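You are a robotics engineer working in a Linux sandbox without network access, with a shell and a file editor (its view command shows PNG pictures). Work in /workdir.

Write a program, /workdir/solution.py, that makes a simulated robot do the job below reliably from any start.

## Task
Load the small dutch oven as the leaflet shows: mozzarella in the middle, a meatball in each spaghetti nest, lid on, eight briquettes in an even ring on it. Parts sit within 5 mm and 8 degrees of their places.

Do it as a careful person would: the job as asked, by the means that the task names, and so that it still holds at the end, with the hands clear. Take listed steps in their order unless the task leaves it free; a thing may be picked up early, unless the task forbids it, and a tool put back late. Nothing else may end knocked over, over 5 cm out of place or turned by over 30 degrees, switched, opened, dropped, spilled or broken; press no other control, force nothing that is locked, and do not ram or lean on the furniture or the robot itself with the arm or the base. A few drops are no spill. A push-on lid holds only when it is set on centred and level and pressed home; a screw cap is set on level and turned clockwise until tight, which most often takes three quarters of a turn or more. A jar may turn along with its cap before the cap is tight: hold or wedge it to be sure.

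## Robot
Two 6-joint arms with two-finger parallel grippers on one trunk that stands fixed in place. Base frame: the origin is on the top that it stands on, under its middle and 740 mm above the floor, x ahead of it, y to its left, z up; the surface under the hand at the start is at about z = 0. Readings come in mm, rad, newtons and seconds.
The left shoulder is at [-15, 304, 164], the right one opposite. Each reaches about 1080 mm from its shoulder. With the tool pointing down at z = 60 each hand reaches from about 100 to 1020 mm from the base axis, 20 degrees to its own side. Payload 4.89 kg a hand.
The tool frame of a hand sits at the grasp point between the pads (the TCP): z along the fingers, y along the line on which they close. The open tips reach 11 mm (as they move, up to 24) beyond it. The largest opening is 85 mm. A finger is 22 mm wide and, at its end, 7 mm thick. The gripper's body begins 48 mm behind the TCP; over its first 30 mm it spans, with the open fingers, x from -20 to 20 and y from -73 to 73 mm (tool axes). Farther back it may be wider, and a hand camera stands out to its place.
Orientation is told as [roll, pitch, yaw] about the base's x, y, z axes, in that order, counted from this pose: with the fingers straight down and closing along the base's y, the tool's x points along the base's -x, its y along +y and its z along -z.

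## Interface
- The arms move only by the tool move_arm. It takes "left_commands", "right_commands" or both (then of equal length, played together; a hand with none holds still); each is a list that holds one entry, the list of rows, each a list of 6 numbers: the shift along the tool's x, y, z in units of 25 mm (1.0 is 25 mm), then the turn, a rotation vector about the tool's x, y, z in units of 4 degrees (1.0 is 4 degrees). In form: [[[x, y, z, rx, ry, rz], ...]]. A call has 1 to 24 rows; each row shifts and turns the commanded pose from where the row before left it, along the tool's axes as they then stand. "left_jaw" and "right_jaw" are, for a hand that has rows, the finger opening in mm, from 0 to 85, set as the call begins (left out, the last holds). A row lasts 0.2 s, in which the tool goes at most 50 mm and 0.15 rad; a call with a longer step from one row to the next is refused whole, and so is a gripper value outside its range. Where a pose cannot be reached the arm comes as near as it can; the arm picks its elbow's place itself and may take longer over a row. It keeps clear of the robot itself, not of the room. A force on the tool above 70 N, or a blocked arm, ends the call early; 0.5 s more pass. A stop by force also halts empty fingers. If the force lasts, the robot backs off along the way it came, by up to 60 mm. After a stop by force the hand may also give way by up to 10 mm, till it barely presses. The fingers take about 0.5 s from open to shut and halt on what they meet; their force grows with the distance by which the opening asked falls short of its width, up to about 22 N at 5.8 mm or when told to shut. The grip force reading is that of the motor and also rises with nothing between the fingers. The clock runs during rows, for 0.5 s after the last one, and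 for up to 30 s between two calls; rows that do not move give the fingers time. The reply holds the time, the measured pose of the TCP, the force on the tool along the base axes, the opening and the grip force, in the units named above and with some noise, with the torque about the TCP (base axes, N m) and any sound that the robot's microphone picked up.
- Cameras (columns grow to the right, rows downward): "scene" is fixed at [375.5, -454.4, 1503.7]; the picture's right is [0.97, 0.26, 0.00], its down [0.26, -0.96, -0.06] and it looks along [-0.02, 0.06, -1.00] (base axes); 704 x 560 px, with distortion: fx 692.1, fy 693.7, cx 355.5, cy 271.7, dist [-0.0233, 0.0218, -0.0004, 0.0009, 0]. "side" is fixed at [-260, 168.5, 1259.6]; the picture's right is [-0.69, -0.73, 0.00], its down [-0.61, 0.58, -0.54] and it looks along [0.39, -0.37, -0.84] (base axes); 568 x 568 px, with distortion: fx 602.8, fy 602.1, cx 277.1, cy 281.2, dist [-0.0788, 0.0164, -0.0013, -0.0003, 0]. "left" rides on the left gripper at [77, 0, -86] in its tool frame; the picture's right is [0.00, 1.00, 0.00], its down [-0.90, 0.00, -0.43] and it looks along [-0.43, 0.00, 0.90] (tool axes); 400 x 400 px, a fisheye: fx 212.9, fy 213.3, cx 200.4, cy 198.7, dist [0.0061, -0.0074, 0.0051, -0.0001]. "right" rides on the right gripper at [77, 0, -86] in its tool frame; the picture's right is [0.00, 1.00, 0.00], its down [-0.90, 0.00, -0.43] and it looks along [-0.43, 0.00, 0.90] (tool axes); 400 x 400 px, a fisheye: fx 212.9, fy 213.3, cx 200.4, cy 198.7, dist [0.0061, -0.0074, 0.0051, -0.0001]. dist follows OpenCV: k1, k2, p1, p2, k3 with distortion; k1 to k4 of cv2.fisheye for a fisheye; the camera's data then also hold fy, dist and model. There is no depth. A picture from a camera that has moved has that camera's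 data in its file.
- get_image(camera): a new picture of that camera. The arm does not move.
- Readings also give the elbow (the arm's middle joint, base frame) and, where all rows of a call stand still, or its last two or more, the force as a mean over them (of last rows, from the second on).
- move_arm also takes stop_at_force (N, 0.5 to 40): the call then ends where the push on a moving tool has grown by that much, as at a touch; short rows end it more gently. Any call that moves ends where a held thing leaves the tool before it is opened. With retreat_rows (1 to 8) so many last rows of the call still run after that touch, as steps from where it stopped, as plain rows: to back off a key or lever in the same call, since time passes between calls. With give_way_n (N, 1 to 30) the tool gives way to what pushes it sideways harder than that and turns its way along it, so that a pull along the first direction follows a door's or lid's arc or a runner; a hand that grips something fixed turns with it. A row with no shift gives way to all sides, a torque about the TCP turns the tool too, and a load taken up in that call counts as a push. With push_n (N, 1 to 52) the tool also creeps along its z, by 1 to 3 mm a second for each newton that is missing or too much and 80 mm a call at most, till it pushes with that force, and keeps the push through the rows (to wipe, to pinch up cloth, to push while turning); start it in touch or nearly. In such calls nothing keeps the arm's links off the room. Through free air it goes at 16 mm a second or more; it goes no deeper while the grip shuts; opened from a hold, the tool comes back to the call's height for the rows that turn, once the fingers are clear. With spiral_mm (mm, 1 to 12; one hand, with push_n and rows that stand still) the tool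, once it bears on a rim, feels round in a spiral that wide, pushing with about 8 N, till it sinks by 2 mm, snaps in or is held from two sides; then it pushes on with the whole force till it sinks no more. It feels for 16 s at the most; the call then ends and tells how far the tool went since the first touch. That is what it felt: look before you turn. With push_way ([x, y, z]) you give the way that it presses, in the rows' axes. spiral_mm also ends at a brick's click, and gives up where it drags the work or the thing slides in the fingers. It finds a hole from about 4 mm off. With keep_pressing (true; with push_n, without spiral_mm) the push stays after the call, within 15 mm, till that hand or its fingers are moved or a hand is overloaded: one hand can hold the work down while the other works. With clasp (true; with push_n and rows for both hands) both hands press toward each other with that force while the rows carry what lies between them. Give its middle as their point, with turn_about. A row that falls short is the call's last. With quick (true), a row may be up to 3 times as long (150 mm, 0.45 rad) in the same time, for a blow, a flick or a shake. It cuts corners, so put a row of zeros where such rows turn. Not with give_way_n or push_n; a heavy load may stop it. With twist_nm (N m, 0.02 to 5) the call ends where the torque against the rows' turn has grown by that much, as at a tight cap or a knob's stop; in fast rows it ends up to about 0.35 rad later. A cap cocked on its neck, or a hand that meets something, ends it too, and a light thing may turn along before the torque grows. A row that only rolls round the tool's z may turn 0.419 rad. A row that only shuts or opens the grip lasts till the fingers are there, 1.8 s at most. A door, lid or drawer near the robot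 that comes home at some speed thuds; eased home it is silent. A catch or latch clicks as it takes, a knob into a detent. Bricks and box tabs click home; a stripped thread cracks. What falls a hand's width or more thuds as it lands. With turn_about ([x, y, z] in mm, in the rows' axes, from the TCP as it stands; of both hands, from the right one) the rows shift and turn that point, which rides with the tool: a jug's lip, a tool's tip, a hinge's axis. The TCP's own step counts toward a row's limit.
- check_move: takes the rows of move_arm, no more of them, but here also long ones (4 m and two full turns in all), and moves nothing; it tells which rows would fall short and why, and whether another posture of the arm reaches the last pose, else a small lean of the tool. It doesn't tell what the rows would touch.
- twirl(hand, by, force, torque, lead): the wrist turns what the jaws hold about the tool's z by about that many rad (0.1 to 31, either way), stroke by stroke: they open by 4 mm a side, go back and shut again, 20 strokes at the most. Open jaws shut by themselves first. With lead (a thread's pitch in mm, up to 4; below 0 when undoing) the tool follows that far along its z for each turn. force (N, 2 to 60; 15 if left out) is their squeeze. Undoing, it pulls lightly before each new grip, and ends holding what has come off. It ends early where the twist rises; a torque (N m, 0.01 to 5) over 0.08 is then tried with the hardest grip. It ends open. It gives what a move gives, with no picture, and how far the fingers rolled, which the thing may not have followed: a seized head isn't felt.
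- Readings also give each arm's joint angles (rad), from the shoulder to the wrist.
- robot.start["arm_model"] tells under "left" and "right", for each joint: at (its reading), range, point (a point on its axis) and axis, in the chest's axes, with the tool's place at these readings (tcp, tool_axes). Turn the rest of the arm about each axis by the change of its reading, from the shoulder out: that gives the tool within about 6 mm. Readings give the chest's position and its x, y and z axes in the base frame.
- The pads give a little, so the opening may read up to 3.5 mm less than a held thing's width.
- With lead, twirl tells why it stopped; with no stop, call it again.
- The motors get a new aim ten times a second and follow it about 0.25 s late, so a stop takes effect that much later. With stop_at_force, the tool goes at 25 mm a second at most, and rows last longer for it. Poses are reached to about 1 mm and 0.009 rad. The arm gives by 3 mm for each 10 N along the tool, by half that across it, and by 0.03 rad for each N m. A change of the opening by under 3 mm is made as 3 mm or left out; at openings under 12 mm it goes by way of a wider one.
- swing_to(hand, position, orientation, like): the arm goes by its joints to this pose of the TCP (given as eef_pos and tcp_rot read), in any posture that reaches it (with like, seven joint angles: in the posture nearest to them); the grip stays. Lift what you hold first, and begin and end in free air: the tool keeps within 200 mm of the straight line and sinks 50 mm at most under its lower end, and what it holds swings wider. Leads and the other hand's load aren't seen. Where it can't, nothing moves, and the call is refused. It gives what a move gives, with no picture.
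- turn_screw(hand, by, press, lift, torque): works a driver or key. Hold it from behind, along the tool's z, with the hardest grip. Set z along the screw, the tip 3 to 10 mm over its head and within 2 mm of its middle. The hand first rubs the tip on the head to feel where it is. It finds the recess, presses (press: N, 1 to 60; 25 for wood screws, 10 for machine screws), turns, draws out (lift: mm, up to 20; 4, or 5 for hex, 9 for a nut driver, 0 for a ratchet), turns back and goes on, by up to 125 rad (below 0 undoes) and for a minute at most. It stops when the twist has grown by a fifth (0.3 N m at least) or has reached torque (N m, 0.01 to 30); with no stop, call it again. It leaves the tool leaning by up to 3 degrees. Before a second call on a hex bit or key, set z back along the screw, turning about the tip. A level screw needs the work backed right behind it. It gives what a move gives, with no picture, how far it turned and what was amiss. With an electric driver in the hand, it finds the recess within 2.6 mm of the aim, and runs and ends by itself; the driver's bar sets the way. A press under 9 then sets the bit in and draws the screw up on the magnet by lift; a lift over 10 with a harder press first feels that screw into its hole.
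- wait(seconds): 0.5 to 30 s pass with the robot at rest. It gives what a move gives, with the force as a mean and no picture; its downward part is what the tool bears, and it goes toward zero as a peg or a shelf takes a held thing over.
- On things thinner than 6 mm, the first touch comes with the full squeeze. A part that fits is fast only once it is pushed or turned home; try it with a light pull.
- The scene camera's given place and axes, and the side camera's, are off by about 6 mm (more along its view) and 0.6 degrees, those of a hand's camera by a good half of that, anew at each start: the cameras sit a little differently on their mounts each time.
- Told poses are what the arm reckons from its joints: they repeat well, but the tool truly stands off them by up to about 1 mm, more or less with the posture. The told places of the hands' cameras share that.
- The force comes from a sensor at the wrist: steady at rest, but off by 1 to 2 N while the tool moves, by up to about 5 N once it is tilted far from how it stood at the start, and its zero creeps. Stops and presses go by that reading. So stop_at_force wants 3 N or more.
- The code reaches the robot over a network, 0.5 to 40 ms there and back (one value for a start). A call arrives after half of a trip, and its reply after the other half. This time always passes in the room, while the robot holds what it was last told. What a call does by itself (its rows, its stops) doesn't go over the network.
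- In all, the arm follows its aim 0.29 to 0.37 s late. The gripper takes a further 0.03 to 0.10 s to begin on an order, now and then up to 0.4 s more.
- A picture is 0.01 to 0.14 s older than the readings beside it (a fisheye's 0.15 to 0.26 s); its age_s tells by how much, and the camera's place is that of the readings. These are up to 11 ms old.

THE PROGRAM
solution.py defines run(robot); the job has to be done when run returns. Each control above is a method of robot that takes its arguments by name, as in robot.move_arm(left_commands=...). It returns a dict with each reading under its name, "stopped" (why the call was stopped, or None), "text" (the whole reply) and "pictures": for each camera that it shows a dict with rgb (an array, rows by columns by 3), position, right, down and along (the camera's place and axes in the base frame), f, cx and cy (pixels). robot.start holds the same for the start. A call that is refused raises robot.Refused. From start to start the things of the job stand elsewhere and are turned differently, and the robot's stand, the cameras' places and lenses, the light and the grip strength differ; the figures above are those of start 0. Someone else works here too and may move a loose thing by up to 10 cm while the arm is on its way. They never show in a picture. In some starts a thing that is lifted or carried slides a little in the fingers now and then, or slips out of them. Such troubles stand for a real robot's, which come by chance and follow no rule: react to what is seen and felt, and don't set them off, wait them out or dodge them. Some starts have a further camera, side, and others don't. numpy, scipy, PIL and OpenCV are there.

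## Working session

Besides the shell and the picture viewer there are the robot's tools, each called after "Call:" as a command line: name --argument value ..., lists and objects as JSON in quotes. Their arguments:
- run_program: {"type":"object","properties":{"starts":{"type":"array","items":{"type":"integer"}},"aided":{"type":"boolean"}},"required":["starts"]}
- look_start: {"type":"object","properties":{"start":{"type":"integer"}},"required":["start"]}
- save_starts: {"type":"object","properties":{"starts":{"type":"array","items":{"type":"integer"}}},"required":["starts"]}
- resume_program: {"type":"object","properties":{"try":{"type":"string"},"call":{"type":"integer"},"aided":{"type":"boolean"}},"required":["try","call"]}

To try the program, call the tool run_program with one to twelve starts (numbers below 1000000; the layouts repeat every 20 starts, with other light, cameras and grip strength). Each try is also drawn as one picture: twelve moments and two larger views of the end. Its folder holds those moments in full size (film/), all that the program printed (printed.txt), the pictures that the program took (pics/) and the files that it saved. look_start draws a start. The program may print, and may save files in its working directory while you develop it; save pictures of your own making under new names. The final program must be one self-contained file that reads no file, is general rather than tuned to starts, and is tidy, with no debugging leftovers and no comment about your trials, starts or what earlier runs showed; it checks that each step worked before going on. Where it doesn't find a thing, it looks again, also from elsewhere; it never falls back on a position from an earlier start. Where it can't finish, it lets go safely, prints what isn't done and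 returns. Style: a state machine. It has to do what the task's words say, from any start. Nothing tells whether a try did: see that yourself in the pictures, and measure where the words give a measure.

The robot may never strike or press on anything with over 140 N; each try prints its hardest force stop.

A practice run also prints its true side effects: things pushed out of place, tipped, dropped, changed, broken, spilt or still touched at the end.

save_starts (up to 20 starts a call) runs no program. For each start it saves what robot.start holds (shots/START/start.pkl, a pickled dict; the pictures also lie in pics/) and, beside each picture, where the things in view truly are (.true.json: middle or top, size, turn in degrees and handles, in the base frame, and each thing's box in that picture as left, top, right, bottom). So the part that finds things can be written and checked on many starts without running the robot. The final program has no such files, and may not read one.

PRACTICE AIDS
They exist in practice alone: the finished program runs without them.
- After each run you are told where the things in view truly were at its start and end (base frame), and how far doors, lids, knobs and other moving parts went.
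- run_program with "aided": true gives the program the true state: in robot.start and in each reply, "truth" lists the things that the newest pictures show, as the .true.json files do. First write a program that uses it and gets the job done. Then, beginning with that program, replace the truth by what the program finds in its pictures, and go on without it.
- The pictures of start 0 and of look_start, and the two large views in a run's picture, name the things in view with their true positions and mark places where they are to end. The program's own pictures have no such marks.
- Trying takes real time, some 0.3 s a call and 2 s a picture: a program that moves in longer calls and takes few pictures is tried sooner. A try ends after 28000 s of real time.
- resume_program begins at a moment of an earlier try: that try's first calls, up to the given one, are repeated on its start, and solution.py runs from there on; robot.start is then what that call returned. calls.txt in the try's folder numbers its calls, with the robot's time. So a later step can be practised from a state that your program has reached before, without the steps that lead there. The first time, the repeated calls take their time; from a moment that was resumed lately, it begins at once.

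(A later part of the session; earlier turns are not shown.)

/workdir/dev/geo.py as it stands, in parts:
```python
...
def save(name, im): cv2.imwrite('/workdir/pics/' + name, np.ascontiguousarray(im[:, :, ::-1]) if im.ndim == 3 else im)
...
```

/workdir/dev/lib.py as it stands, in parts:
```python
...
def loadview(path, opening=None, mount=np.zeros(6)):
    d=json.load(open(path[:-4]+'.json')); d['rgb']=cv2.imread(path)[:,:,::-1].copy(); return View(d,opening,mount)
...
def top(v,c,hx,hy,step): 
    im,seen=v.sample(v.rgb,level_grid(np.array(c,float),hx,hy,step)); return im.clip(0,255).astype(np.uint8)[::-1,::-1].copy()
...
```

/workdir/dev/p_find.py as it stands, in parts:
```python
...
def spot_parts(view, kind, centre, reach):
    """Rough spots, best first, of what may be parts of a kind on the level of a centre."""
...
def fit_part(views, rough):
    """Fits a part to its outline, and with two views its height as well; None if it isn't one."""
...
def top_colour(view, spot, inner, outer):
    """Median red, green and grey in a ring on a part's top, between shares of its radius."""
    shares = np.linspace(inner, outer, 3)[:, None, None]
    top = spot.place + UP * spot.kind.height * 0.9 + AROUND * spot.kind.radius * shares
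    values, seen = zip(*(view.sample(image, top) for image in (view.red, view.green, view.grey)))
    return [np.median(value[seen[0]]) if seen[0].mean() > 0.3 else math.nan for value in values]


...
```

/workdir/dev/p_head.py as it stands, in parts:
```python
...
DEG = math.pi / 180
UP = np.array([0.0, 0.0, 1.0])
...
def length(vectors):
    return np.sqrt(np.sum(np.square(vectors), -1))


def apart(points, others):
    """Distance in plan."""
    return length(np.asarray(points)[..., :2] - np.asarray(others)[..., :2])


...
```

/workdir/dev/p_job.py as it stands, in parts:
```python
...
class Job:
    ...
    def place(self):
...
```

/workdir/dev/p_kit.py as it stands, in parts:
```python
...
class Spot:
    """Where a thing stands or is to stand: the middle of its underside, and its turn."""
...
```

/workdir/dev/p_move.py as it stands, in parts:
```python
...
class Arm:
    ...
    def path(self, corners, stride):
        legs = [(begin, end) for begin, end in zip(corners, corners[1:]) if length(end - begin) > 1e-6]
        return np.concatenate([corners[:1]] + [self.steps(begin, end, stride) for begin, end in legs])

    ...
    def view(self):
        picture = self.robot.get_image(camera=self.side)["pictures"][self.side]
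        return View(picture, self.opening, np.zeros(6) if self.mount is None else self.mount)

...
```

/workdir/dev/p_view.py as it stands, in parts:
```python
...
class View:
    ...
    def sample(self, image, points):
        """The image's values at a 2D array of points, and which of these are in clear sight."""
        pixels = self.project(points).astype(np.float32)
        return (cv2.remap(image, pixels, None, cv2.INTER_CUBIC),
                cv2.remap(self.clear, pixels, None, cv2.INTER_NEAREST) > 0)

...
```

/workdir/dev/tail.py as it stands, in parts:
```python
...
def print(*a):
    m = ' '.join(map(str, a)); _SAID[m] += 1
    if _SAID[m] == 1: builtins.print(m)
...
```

View /workdir/runs/049_start141/film.png

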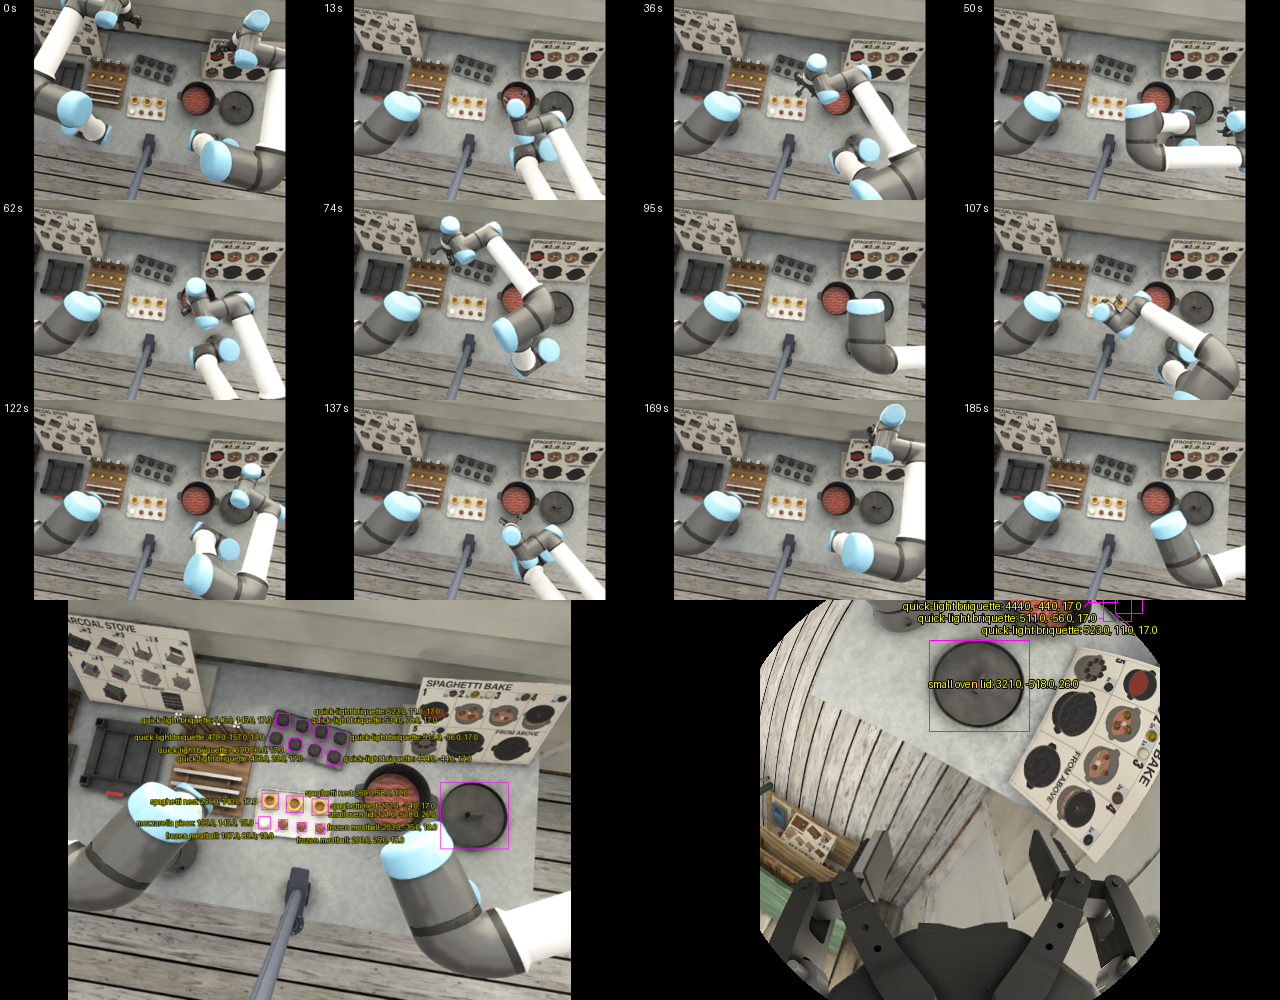

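```bash
cd /workdir/runs/049_start141; ls; ls pics | head -80; head -30 calls.txt | cut -c1-200; cat /workdir/dev/lib.py; cat /workdir/dev/tail.py
```

```text
calls.txt
film
film.png
pics
printed.txt
solution.py
000_left.json
000_left.png
000_right.json
000_right.png
000_scene.json
000_scene.png
000_side.json
000_side.png
006_right.json
006_right.png
010_right.json
010_right.png
013_right.json
013_right.png
016_right.json
016_right.png
022_right.json
022_right.png
026_right.json
026_right.png
029_right.json
029_right.png
033_right.json
033_right.png
038_right.json
038_right.png
042_right.json
042_right.png
045_right.json
045_right.png
049_right.json
049_right.png
053_right.json
053_right.png
057_right.json
057_right.png
064_right.json
064_right.png
068_right.json
068_right.png
075_right.json
075_right.png
078_right.json
078_right.png
082_right.json
082_right.png
087_right.json
087_right.png
091_right.json
091_right.png
094_right.json
094_right.png
098_right.json
098_right.png
103_right.json
103_right.png
108_right.json
108_right.png
114_right.json
114_right.png
118_right.json
118_right.png
1 0.5 s check_move
2 5.7 s move_arm
3 5.8 s check_move
4 8.0 s move_arm
5 8.1 s get_image
6 8.2 s check_move
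7 13.3 s move_arm
8 13.3 s get_image
9 13.5 s check_move
10 15.3 s move_arm
11 15.3 s get_image
12 15.6 s check_move
13 17.8 s move_arm
14 17.9 s get_image
15 24.9 s check_move
16 30.3 s move_arm
17 32.7 s move_arm
18 32.8 s get_image
19 33.1 s check_move
20 36.2 s move_arm
21 36.2 s get_image
22 37.5 s check_move
23 39.8 s move_arm
24 39.8 s get_image
25 41.1 s check_move
26 43.6 s move_arm
27 43.6 s get_image
28 44.9 s check_move
29 50.3 s move_arm
30 51.8 s move_arm
import os, sys, json, pickle, glob
for _p in ('p_head','p_view','p_kit','p_find','p_arm','p_room','p_move','p_job'):
    _f='/workdir/dev/'+_p+'.py'
    if os.path.exists(_f): exec(compile(open(_f).read(),_f,'exec'))
from geo import start, truth, save, sheet, runpics
def loadview(path, opening=None, mount=np.zeros(6)):
    d=json.load(open(path[:-4]+'.json')); d['rgb']=cv2.imread(path)[:,:,::-1].copy(); return View(d,opening,mount)
def startviews(s):
    st=start(s); return {k:View(p, 85 if k in('left','right') else None) for k,p in st['pictures'].items()}
def top(v,c,hx,hy,step): 
    im,seen=v.sample(v.rgb,level_grid(np.array(c,float),hx,hy,step)); return im.clip(0,255).astype(np.uint8)[::-1,::-1].copy()
def runlog(run):
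    d='/workdir/runs/'+run; L=pickle.load(open(d+'/log.pkl','rb'))
    files=sorted(f for f in glob.glob(d+'/pics/*.png') if not os.path.basename(f).startswith('000_'))
    assert len(files)==len(L),(len(files),len(L))
    for l,f in zip(L,files): l['file']=f
    return L
def logview(l,mount=None):
    m=l['mount'] if mount is None else mount
    return loadview(l['file'],l['opening'],np.zeros(6) if m is None else m)
def raw(l): return cv2.imread(l['file'])[:,:,::-1].copy()


# ================================================================ DEV
import pickle, time, traceback
CHEAT = __CHEAT__
_T = dict(truth=None, log=[], out=open("trace.txt", "w"), job=None, state=None, time=0, n=0)
_K = {'mozz': MOZZARELLA, 'nest': NEST, 'meat': MEATBALL, 'briq': BRIQUETTE, 'lid': LID}
np.set_printoptions(precision=1, suppress=True, linewidth=200)
def _p(*a): builtins.print(*a, file=_T['out'], flush=True)
import builtins
_SAID = Counter()
def print(*a):
    m = ' '.join(map(str, a)); _SAID[m] += 1
    if _SAID[m] == 1: builtins.print(m)
def _true(kind): return [t for t in _T['truth'] or [] if any(n in t['name'] and k is kind for n, k in _K.items())]
def _err(spot):
    ts = _true(spot.kind)
    if not ts: return '(no truth)'
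    t = min(ts, key=lambda t: apart(np.array(t['centre']), spot.place))
    d = spot.place - np.array([*t['centre'][:2], t['foot_top_z'][0]])
    return '%s%s%s' % (d, ' y%.0f' % (wrap(spot.yaw - t['yaw'] * DEG, spot.kind.period) / DEG) if spot.kind.period else '', ' TILT%d' % t['tilt'] if t['tilt'] > 2 else '')
class _Robot:
    def __init__(s, r): s.r = r; s.start = r.start; s.Refused = r.Refused
    def __getattr__(s, name):
        def call(**k):
            rep = getattr(s.r, name)(**k); _T['n'] += 1
            _T['time'] = rep.get('time_s', _T['time'])
            if name == 'get_image':
                _T['truth'] = rep.get('truth'); j = _T['job']; a = j.arm if j.arm.side == k['camera'] else j.arm.other
                _T['log'].append(dict(cam=k['camera'], opening=a.opening, mount=a.mount, truth=_T['truth'], state=_T['state'], n=_T['n'], pose=a.pose.copy(),
                                      oven=j.room.oven and (j.room.oven.place.copy(), j.room.oven.yaw), thing=j.thing and (j.thing.kind.name, j.thing.place.copy(), j.thing.yaw)))
                _p('    pic', len(_T['log']) - 1, 'call', _T['n'], k['camera'], a.pose[:3], a.pose[3:] / DEG)
            elif name == 'move_arm':
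                side = 'left' if 'left_commands' in k else 'right'
                if rep['stopped'] or 'stop_at_force' in k or side + '_jaw' in k and k[side + '_jaw'] < 85 or 'ound' in rep['text']:
                    _p('     ', _T['n'], 'jaw %.2f' % k[side + '_jaw'] if side + '_jaw' in k else 'rows %d' % len(k[side + '_commands'][0]), np.array(rep[side + '_eef_pos']), 'F', np.array(rep[side + '_contact_force']),
                       'w', rep[side + '_gripper_width'], 'g', rep[side + '_grasp_force'], (rep['stopped'] or '')[:70], rep['text'][rep['text'].find('ound') - 1:][:70] if 'ound' in rep['text'] else '')
            elif name == 'check_move' and 'short' in rep['text']: _p('      check:', rep['text'][:200])
            return rep
        return call
def _wrap(name):
    f = getattr(Job, name)
    def g(self):
        _T['state'] = name; t0 = time.process_time()
        _p('%s t=%.0f call=%d %s %s' % (name.upper(), _T['time'], _T['n'], self.arm.side, self.goal.kind.name if self.goal else ''))
        try: return f(self)
        except Snag as e: _p('   SNAG', e); raise
        finally:
            if name in ('approach', 'pick') and self.thing: _p('   thing', self.thing.place, 'q%.2f' % self.thing.match, 'err', _err(self.thing))
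            if name == 'measure': _p('   measured oven', self.room.oven.place, '%.1f' % (self.room.oven.yaw / DEG), 'mount', self.arm.mount is not None and np.r_[self.arm.mount[:3], self.arm.mount[3:] / DEG].round(2).tolist())
            if name == 'inspect':
                _p('   oven', self.room.oven.place, '%.1f' % (self.room.oven.yaw / DEG), 'shift', self.arm.shift[:2], 'done', len(self.done), 'cpu %.1f' % (time.process_time() - t0))
                for t in self.room.things:
                    if self.room.on_oven(t) and (t.place[2] > 50 or not self.room.covered()):
                        gs = min((self.goal_of(s) for s in range(len(PLAN)) if PLAN[s][0] is t.kind), key=lambda g: apart(g.place, t.place))
                        _p('     ', t.kind.name[:4], 'off goal', t.place - gs.place, '%.0f' % (wrap(t.yaw - gs.yaw, t.kind.period) / DEG) if t.kind.period else '', 'q%.2f' % t.match, 'err', _err(t), 'tilt %.1f' % (t.tilt / DEG) if t.tilt else '')
    setattr(Job, name, g)
for _s in State:
    if _s is not State.END: _wrap(_s.name.lower())
_scan = Job.scan
def _scan2(self, view, centre, reach, renew=True):
    _scan(self, view, centre, reach, renew)
    room = self.room
    if _T['truth'] is not None and renew:
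        for t in room.things:
            ts = _true(t.kind)
            if apart(t.place, centre) < reach and room.shows(view, t) and not any(apart(np.array(x['centre']), t.place) < 10 for x in ts): _p('   GHOST', t.kind.name, t.place, 'q%.2f' % t.match)
    if reach > 200: _p('   known', dict(Counter(t.kind.name[:4] for t in room.things)))
Job.scan = _scan2
_fl = fit_lid
def fit_lid(views, rough):
    r = _fl(views, rough)
    if _T['state'] in ('place', 'pick'): _p('   lid fit', r and (r.place, round(r.tilt / DEG, 1), round(r.yaw / DEG, 1)), [(t['centre'], t['tilt'], t['yaw']) for t in _true(LID)])
    return r
_ms = Arm.mean_squeeze
def _ms2(self):
    f = _ms(self); _p('        mean squeeze %.2f w %.1f' % (f, self.opening)); return f
Arm.mean_squeeze = _ms2
_sv = Arm.view
def _view(self):
    v = _sv(self); j = _T['job']
    if self.load and self.load is not LID and _true(self.load):
        t = min(_true(self.load), key=lambda t: length(np.array(t['centre']) - self.pose[:3])); pose = grip_poses(Spot(np.zeros(3), 0, self.load), j.held[0], [0], np.array([j.held[1]]))[0, 0]
        _p('   in hand', (np.array(t['centre']) - self.pose[:3]) @ self.axes - (UP * self.load.height / 2 - pose[:3]) @ tool_axes(pose), 'tilt', t['tilt'], 'yaw %.0f' % (wrap(t['yaw'] * DEG - self.pose[3], math.pi / 2) / DEG) if self.load.period else '')
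    return v
Arm.view = _view
def run(robot):
    job = _T['job'] = Job(_Robot(robot))
    try: job.run()
    except Exception: _p(traceback.format_exc()); print(traceback.format_exc()[-600:])
    print('time %.0f calls %d pics %d cpu %.0f snags %d' % (_T['time'], _T['n'], len(_T['log']), time.process_time(), job.snags), 'retries', {k: v for k, v in job.tries.items() if v > 1}, 'repeats', [v for v in _SAID.values() if v > 1])
    pickle.dump(_T['log'], open('log.pkl', 'wb'))
```

```bash
cd /workdir/dev; cat > t72.py <<'E'
from lib import *
import lib
run=sys.argv[1]; P=np.array([float(a) for a in sys.argv[2].split(',')]); kind=globals()[sys.argv[3]]
fs=sorted(f for f in glob.glob('/workdir/runs/'+run+'/pics/*t.png'))
if len(sys.argv)>4: fs=[f for f in fs if int(os.path.basename(f).split('_')[0])>=int(sys.argv[4])]
ims=[]
for f in fs:
    v=loadview(f,85)
    d=length(v.place-P)
    if not v.sample(v.clear,(P+UP*12)[None,None])[1].item() or d>600: continue
    rs=spot_parts(v,kind,P,25)
    out=[]
    for r in rs[:2]:
        old=lib.looks_like; info={}
        def ll(view,spot): info['col']=np.round(top_colour(view,spot,.25,.55),3); info['white']=view.white; return old(view,spot)
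        import builtins
        s=fit_part([v],r)
        out.append((np.round(r.place-P,1), s and round(s.match,2)))
    sp=Spot(P,0,kind)
    print(os.path.basename(f),'d %.0f'%d,'slant %.0f'%(math.atan2(apart(v.place,P),v.place[2]-P[2])/DEG),out,np.round(top_colour(v,sp,.25,.55),3),'white %.0f'%v.white)
    ims.append(cv2.resize(top(v,P+UP*12,70,70,0.5),(280,280)))
    cv2.putText(ims[-1],os.path.basename(f)[:3],(4,16),0,0.6,(0,0,255),2)
while len(ims)%4: ims.append(ims[0]*0)
save('/workdir/dev/o72.png',np.vstack([np.hstack(ims[i:i+4]) for i in range(0,min(len(ims),16),4)]))
E
grep -n "def save" -A4 geo.py; python t72.py 049_start141 195,145,4 MOZZARELLA
```

```text
58:def save(name, im): cv2.imwrite('/workdir/pics/' + name, np.ascontiguousarray(im[:, :, ::-1]) if im.ndim == 3 else im)
59-def runpics(run, cam='right'):
60-    import glob
61-    return sorted(glob.glob(f'/workdir/runs/{run}*/pics/*_{cam}.png'))
62-def sheet(ims, cols, name='a.png', fx=1., gamma=0.7):
006_right.png d 581 slant 46 [] [ 2.00000e-03 -1.00000e-02  2.33209e+02] white 180
026_right.png d 374 slant 29 [(array([-21.5,   7. ,   0. ]), None)] [ 3.00000e-03 -1.50000e-02  2.54749e+02] white 214
029_right.png d 333 slant 12 [] [ 1.00000e-03 -9.00000e-03  2.39147e+02] white 200
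053_right.png d 325 slant 12 [] [ 1.00000e-03 -1.00000e-02  2.34404e+02] white 199
057_right.png d 419 slant 39 [(array([11.5, 20.5,  0. ]), None), (array([8.5, 5.5, 0. ]), None)] [ 2.00000e-03 -6.00000e-03  2.31928e+02] white 173
078_right.png d 236 slant 17 [(array([-15.5,  17.5,   0. ]), None)] [ 1.00000e-03 -9.00000e-03  2.42605e+02] white 215
103_right.png d 226 slant 10 [(array([-2. ,  2.5,  0. ]), np.float32(0.84))] [ 0.00000e+00 -4.00000e-03  2.39483e+02] white 210
```

```bash
cd /workdir/dev; sed -i "s#/workdir/dev/o72.png#o72.png#" t72.py; python t72.py 049_start141 195,145,4 MOZZARELLA >/dev/null; ls ../pics/o72.png
```

```text
../pics/o72.png
```

View /workdir/pics/o72.png

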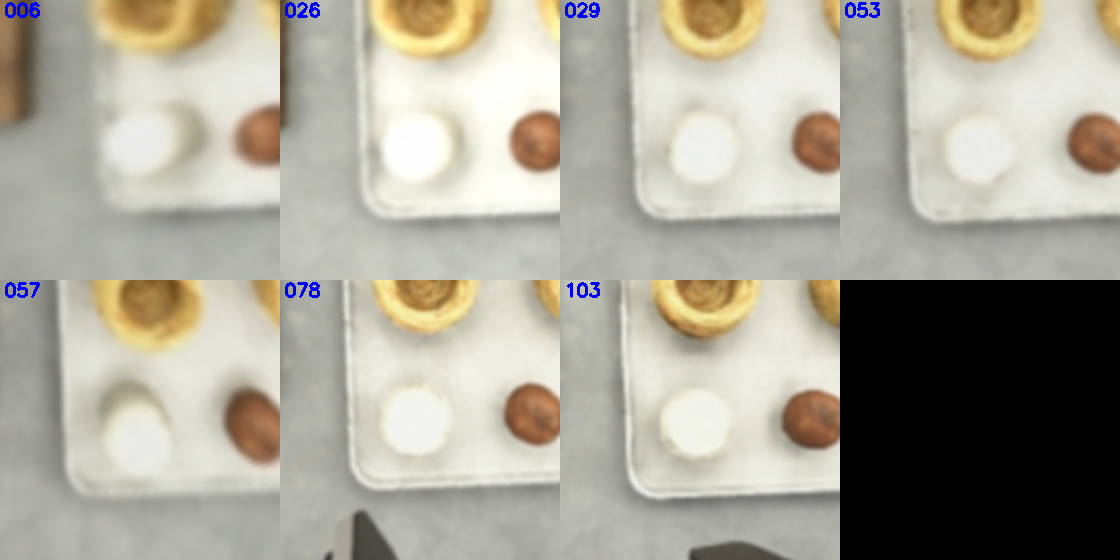

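View /workdir/runs/049_start142/film.png

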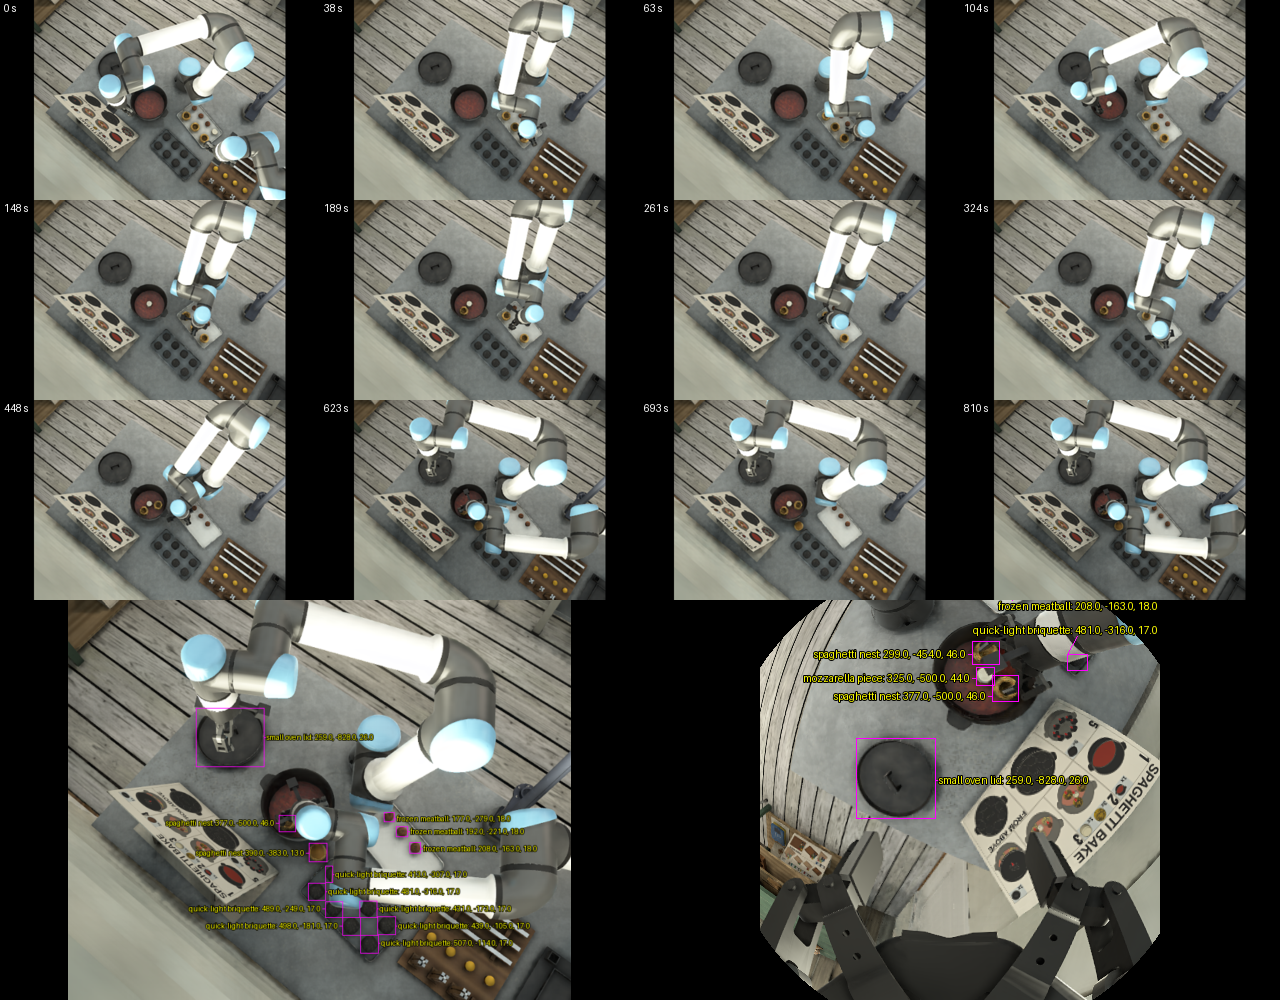

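View /workdir/runs/049_start134/film.png

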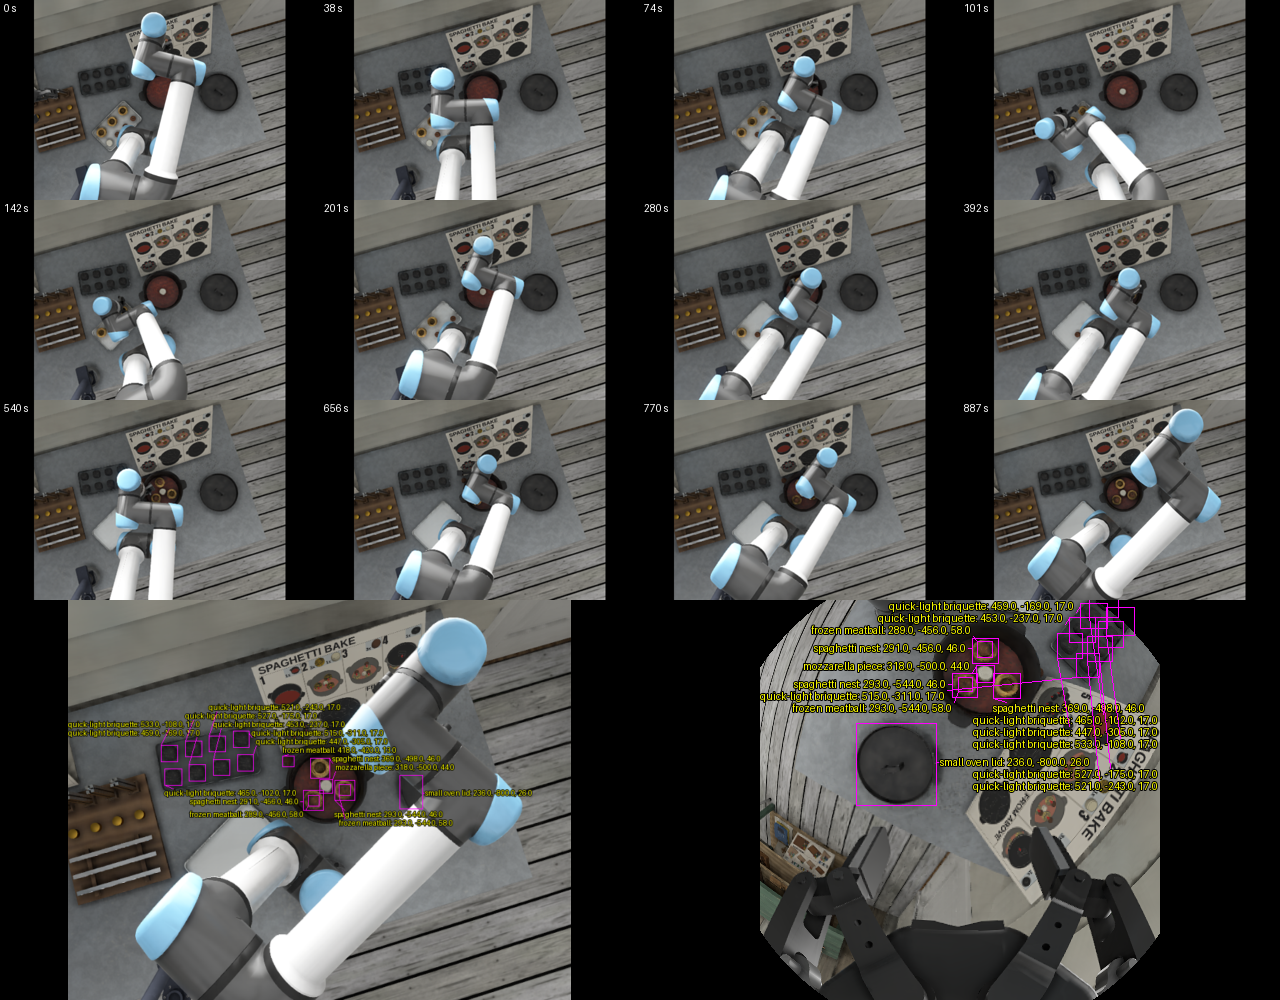

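```bash
cd /workdir/runs; grep -l "nest is no longer\|nest has stayed" 04[0-8]_start*/trace.txt; for f in $(grep -l "nest is no longer" 046_start*/trace.txt); do echo == $f; grep -n "SNAG\|left the tool" $f; grep -B28 "nest is no longer" $f | cut -c1-150; grep "in hand" $f | cut -c1-70; done
```

```text
046_start116/trace.txt
046_start119/trace.txt
== 046_start116/trace.txt
74:   SNAG the nest is no longer in the hand
PLACE t=110 call=62 right mozzarella
    pic 15 call 66 right [ 327.8 -203.8  159.5] [119.9 -14.2]
   in hand [ 0.6  0.1 -1.1] tilt 0 
        mean squeeze 1.00 w 35.7
      70 rows 18 [ 327.9 -203.4   77.6] F [ 1.3 -0.7  0.5] w 35.7 g 1.3  
      71 rows 14 [ 327.7 -203.    65.1] F [ 1.3 -0.3  0.3] w 35.7 g 1.1  
      72 jaw 40.50 [ 327.7 -203.    65. ] F [ 1.2 -0.1  0.5] w 40.2 g 0.2  
INSPECT t=138 call=74 right mozzarella
    pic 16 call 77 right [ 277.4 -171.6  147.5] [150.2  13.1]
   oven [ 326.2 -199.7    0. ] -0.1 shift [0.4 0.2] done 1 cpu 0.6
      mozz off goal [ 0.9 -0.3  0. ]  q1.00 err [1.1 0.  0.4] 
APPROACH t=141 call=77 right nest
    pic 17 call 80 right [164.5  16.4  95.9] [179.7  13.1]
   thing [220.2  16.8   4. ] q1.00 err [1.2 0.8 0. ]
PICK t=146 call=80 right nest
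      81 jaw 63.00 [164.1  16.3  96. ] F [-0.1  0.3 -0.8] w 63.3 g 0.0  
    pic 18 call 84 right [221.7  16.1  68.1] [135.2  -7.2]
      85 rows 4 [221.4  16.   55.1] F [ 0.7 -0.3  0.2] w 63.3 g 0.0  
      86 rows 10 [220.9  15.1  33.9] F [0.9 0.1 0.8] w 63.3 g 0.0  
      87 jaw 57.90 [220.9  15.1  33.8] F [ 0.9 -0.1  0.5] w 58.4 g 0.1  
      88 jaw 53.40 [220.9  15.1  33.8] F [0.6 0.1 0.9] w 53.5 g 1.2  
        mean squeeze 1.13 w 53.9
        mean squeeze 0.97 w 53.5
   thing [220.2  16.8   3.3] q1.00 err [ 1.2  0.8 -0.7]
PLACE t=168 call=95 right nest
    pic 19 call 99 right [ 376.  -200.9  158.4] [-0.1 -7. ]
   in hand [161.1 208.  107.1] tilt 0 
        mean squeeze 0.00 w 53.2
   SNAG the nest is no longer in the hand
   in hand [ 0.6  0.1 -1.1] tilt 0 
   in hand [161.1 208.  107.1] tilt 0 
   in hand [-0.5 -0.3 -1.1] tilt 0 
   in hand [ 0.4 -0.6  0. ] tilt 1 
   in hand [ 0.3 -0.4 -0. ] tilt 1 
   in hand [-0.  -1.2  0.5] tilt 0 
   in hand [-0.3 -1.1  0.7] tilt 0 
   in hand [-0.9 -1.   1. ] tilt 2 
   in hand [ 0.5 -0.1  0.3] tilt 1 yaw -0
   in hand [ 0.1 -0.4 -0. ] tilt 0 yaw 0
   in hand [ 2.  -0.1 -0.4] tilt 0 yaw 0
   in hand [ 1.   1.  -0.5] tilt 0 yaw -0
   in hand [ 0.2 -0.2  2.6] tilt 4 yaw 0
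   in hand [-0.1 -0.6  0.5] tilt 1 yaw 1
   in hand [-0.3  0.4 -0. ] tilt 0 yaw -0
   in hand [ 0.3  0.1 -0.9] tilt 1 yaw 0
== 046_start119/trace.txt
184:   SNAG the nest is no longer in the hand
      229 rows 13 [299.5 -55.6  62.3] F [-0.3 -0.9  0. ] w 51.1 g 1.4  
      230 jaw 57.50 [299.5 -55.6  62.3] F [-0.4 -1.   0.4] w 58.0 g 0.1  
INSPECT t=359 call=232 left nest
    pic 21 call 235 left [ 352.6 -148.3  146.3] [-60.1  13.2]
   oven [ 324.5 -100.     0. ] 0.2 shift [-0.4  0. ] done 3 cpu 0.6
      mozz off goal [-0.2  0.1  0. ]  q1.00 err [-0.6  0.1  0.4] 
      nest off goal [-0.6  0.6  0. ]  q0.95 err [-0.8 -0.2  0.4] 
      nest off goal [0.1 0.2 0. ]  q0.97 err [-0.7 -0.6  0.4] 
APPROACH t=362 call=235 left nest
    pic 22 call 238 left [253.3 231.8  97.2] [-89.7  13.1]
   thing [254.7 288.1   4. ] q1.00 err [-0.3  0.1  0. ]
PICK t=367 call=238 left nest
      239 jaw 63.00 [253.7 231.8  97.2] F [-0.4 -0.2  0.3] w 62.9 g 0.0  
    pic 23 call 242 left [258.  286.9  69.6] [-30.2  14.2]
      243 rows 4 [257.5 286.   56.2] F [-0.2 -0.6  0.2] w 62.9 g 0.0  
      244 rows 10 [258.3 286.8  34.1] F [-0.4 -1.2  0.3] w 62.9 g 0.0  
      245 jaw 57.90 [258.3 286.7  34.1] F [-0.6 -1.1  0. ] w 58.0 g 0.1  
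      246 jaw 53.40 [258.3 286.7  34. ] F [-0.8 -1.1  0.1] w 54.0 g 0.0  
        mean squeeze 0.07 w 54.0
      250 jaw 57.50 [258.3 286.7  34. ] F [-0.6 -1.2  0.2] w 58.0 g 0.0  
      251 jaw 53.00 [258.3 286.7  34.1] F [-0.5 -1.4  0. ] w 53.2 g 0.8  
        mean squeeze 1.27 w 53.2
        mean squeeze 1.40 w 53.2
   thing [254.7 288.1   3.7] q1.00 err [-0.3  0.1 -0.3]
PLACE t=395 call=258 left nest
    pic 24 call 262 left [ 300.8 -142.9  158.1] [60.4 13.9]
   in hand [-99.5 -44.8  72.8] tilt 0 
        mean squeeze 0.07 w 52.8
   SNAG the nest is no longer in the hand
   in hand [-0.2 -0.2 -1.2] tilt 0 
   in hand [-0.7  0.2 -0.7] tilt 0 
   in hand [-0.4  0.4 -0.4] tilt 0 
   in hand [-99.5 -44.8  72.8] tilt 0 
   in hand [0.8 0.3 1.2] tilt 11 
   in hand [-0.   0.6 -0.4] tilt 0 
   in hand [0.4 0.6 1. ] tilt 1 
   in hand [ 0.4  1.  -0.2] tilt 0 
   in hand [-0.9 -0.1 -0.3] tilt 1 yaw -0
   in hand [ 0.5 -0.4  1.6] tilt 3 yaw 0
   in hand [-1.2  0.7  4.8] tilt 1 yaw -1
   in hand [ 0.3 -0.1 -1.2] tilt 1 yaw -0
   in hand [-0.2 -0.6  0.8] tilt 3 yaw 0
   in hand [ 0.   0.5 -0.5] tilt 1 yaw -1
   in hand [-1.  -1.  -0.8] tilt 0 yaw -0
   in hand [-1.2 -1.1 -0.1] tilt 0 yaw -0
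```

```bash
cd /workdir/runs; ls -d 03[3-9]* 04[0-7]* | tr '\n' ' '; for d in 033* 034*; do echo == $d; cat $d/printed.txt | cut -c1-220 | head -40; done
```

```text
033_start86 034_start86 035_start102 035_start77 035_start80 035_start83 035_start86 035_start91 035_start98 035_start99 036_start103 036_start104 036_start105 036_start106 036_start107 036_start108 036_start109 036_start110 036_start111 036_start112 036_start113 036_start114 037_start104 037_start106 038_start104 039_start104 040_start104 041_start104 042_start104 043_start104 044_start104 045_start104 046_start115 046_start116 046_start117 046_start118 046_start119 046_start120 046_start121 046_start122 046_start123 046_start124 046_start125 046_start126 047_start125 == 033_start86
[ 281.8 -259.7   34.8    0.8    0.1]
0 55.0:55.2/0.1 54.5:54.3/0.0 54.0:54.3/0.0 53.5:53.2/0.1 53.0:53.2/0.1 52.5:52.4/0.0 52.0:52.4/0.1 51.5:51.2/0.1 51.0:51.2/0.1
15 55.0:55.2/0.1 54.5:54.3/0.1 54.0:54.3/0.0 53.5:53.2/0.1 53.0:53.2/0.1 52.5:52.8/1.0^20 52.0:52.8/0.8^20 51.5:51.2/5.6^20
30 55.0:54.9/0.1 54.5:54.9/0.0 54.0:54.0/0.1 53.5:54.0/0.0 53.0:53.2/0.8^20 52.5:53.2/0.2 52.0:52.4/1.4^20 51.5:52.0/2.2^20 51.0:52.0/2.6^19
-15 55.0:55.6/0.1 54.5:54.9/0.0 54.0:54.9/0.1 53.5:53.6/0.1 53.0:53.6/0.1 52.5:53.2/1.0^20 52.0:52.4/1.3^20 51.5:52.0/2.2^20 51.0:51.6/2.7^20
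== 034_start86
0 49.5:0.5 49.0:1.2 48.5:1.7 48.0:2.0 47.5:3.0 47.0:1.4!
8 50.0:0.8 49.5:0.6 49.0:1.4 48.5:2.0 48.0:2.5 47.5:3.6 47.0:3.8 46.5:5.8 46.0:6.8
16 51.5:0.3 51.0:0.1 50.5:1.4 50.0:2.0 49.5:2.5 49.0:3.2 48.5:0.1!
24 48.5:0.4 48.0:1.4 47.5:1.1 47.0:5.3 46.5:2.9 46.0:1.1!
32 46.0:0.4 45.5:0.0
-8 46.5:1.0 46.0:0.3 45.5:1.4
-16 48.0:0.6 47.5:0.3 47.0:1.6 46.5:2.4 46.0:2.8 45.5:3.3
-24 48.5:0.9 48.0:1.4 47.5:1.0 47.0:0.9!
```

```bash
cd /workdir/dev; ls x*.py xb.sh; cat xb.sh; ls -t x*.py | head -3; cat $(ls -t x*.py | head -1); tail -32 ../runs/034_start86/solution.py; cat ../runs/045_start104/printed.txt | cut -c1-200 | tail -30
```

```text
x1.py
x2.py
x3.py
x4.py
xb.sh
xhead.py
#!/bin/bash
cd /workdir/dev; cat p_head.py p_view.py p_kit.py p_find.py p_arm.py p_room.py p_move.py xhead.py $1 > ../solution.py
xhead.py
x4.py
x3.py

np.set_printoptions(precision=1, suppress=True, linewidth=200)
class X(Arm):
    def __init__(s, robot, side):
        s.robot, s.side, s.load, s.shift = robot, side, None, np.zeros(3)
        s.read(robot.wait(seconds=0.5))
    def truth(s, name):
        return [t for t in s.robot.get_image(camera=s.side)['truth'] if name in t['name']]
    def still(s):
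        r = s.robot.move_arm(**{s.side + '_commands': [[[0.] * 6] * 2]}); s.read(r); return np.array(r[s.side + '_mean force'])
                        or apart(lid.place, self.chain.shoulder) < LID_RADIUS + 90
                        or apart(lid.place, others.leaflet.place) > apart(home, others.leaflet.place)):
                    break
                cost = np.maximum(cost, self.cost(poses + np.r_[shift, 0, 0], 0, WAY_UP))
                options.append((cost.min() / 3 + length(shift) / 150 + self.best_grip(lid, goal)[0].min(),
                                poses[np.unravel_index(cost.argmin(), cost.shape)], shift))
            lid.place = home
        return min(options, key=lambda option: option[0])



np.set_printoptions(precision=1, suppress=True, linewidth=200)
class X(Arm):
    def __init__(s, robot, side):
        s.robot, s.side, s.load = robot, side, None
        s.read(robot.wait(seconds=0.5))
    def truth(s, name):
        return [t for t in s.robot.get_image(camera=s.side)['truth'] if name in t['name']]
    def still(s):
        r = s.robot.move_arm(**{s.side + '_commands': [[[0.] * 6] * 2]}); s.read(r); return np.array(r[s.side + '_mean force'])
def run(robot):
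    a = X(robot, 'right'); home = a.pose.copy()
    for dyaw in (0, 8, 16, 24, 32, -8, -16, -24):
        a.jaws(63); a.slide(home + [0, 0, 0, dyaw * DEG, 0], 2); out = []; ask = 53.; n = 0
        while ask > 45 and n < 9:
            a.jaws(ask + 4.5)
            r = robot.move_arm(right_commands=[[[0.] * 6] * 4], right_jaw=float(ask)); f = a.mean_squeeze()
            if f > 0.3 or n: out.append('%.1f:%.1f%s' % (ask, f, '!' if r['stopped'] else '')); n += 1
            if r['stopped']: break
            ask -= 0.5
        print(dyaw, *out)
    a.jaws(63); a.rise(30)
50.5 0.05333333333333334 0.06446359868604573 [0.0, 0.0, 0.0, 0.0, 0.0, 0.0, 0.0, 0.0, 0.0, 0.1, 0.1, 0.1, 0.1, 0.1, 0.2] 0.2
35 0.05 0.06454972243679029 [0.0, 0.0, 0.0, 0.0, 0.0, 0.0, 0.0, 0.0, 0.0, 0.1, 0.1, 0.1, 0.1, 0.1, 0.2] 0.2
(330, 290) True tip z -0.3000000000000007 force [0.3 0.8 1.2]
(256, 271) True tip z 10.499999999999996 force [0.3 0.7 1.1]
(253, 270) False tip z 9.8 force [-0.2  0.7  2.9]
(261, 273) True tip z 10.400000000000002 force [-0.2  1.1  0.4]
Traceback (most recent call last):
  File "solution.py", line 1154, in run
    a.slide(raised(p, 45), 8); a.slide(raised(p, 18), 4)
                               ~~~~~~~^^^^^^^^^^^^^^^^^^
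  File "solution.py", line 1000, in slide
    return self.send(self.rows(poses), **({"stop_at_force": touch} if touch else {}))
           ~~~~~~~~~^^^^^^^^^^^^^^^^^^^^^^^^^^^^^^^^^^^^^^^^^^^^^^^^^^^^^^^^^^^^^^^^^
  File "solution.py", line 974, in send
    raise Snag(stopped or "the arm fell short of a pose")
<run_path>.Snag: the arm fell short of a pose
```

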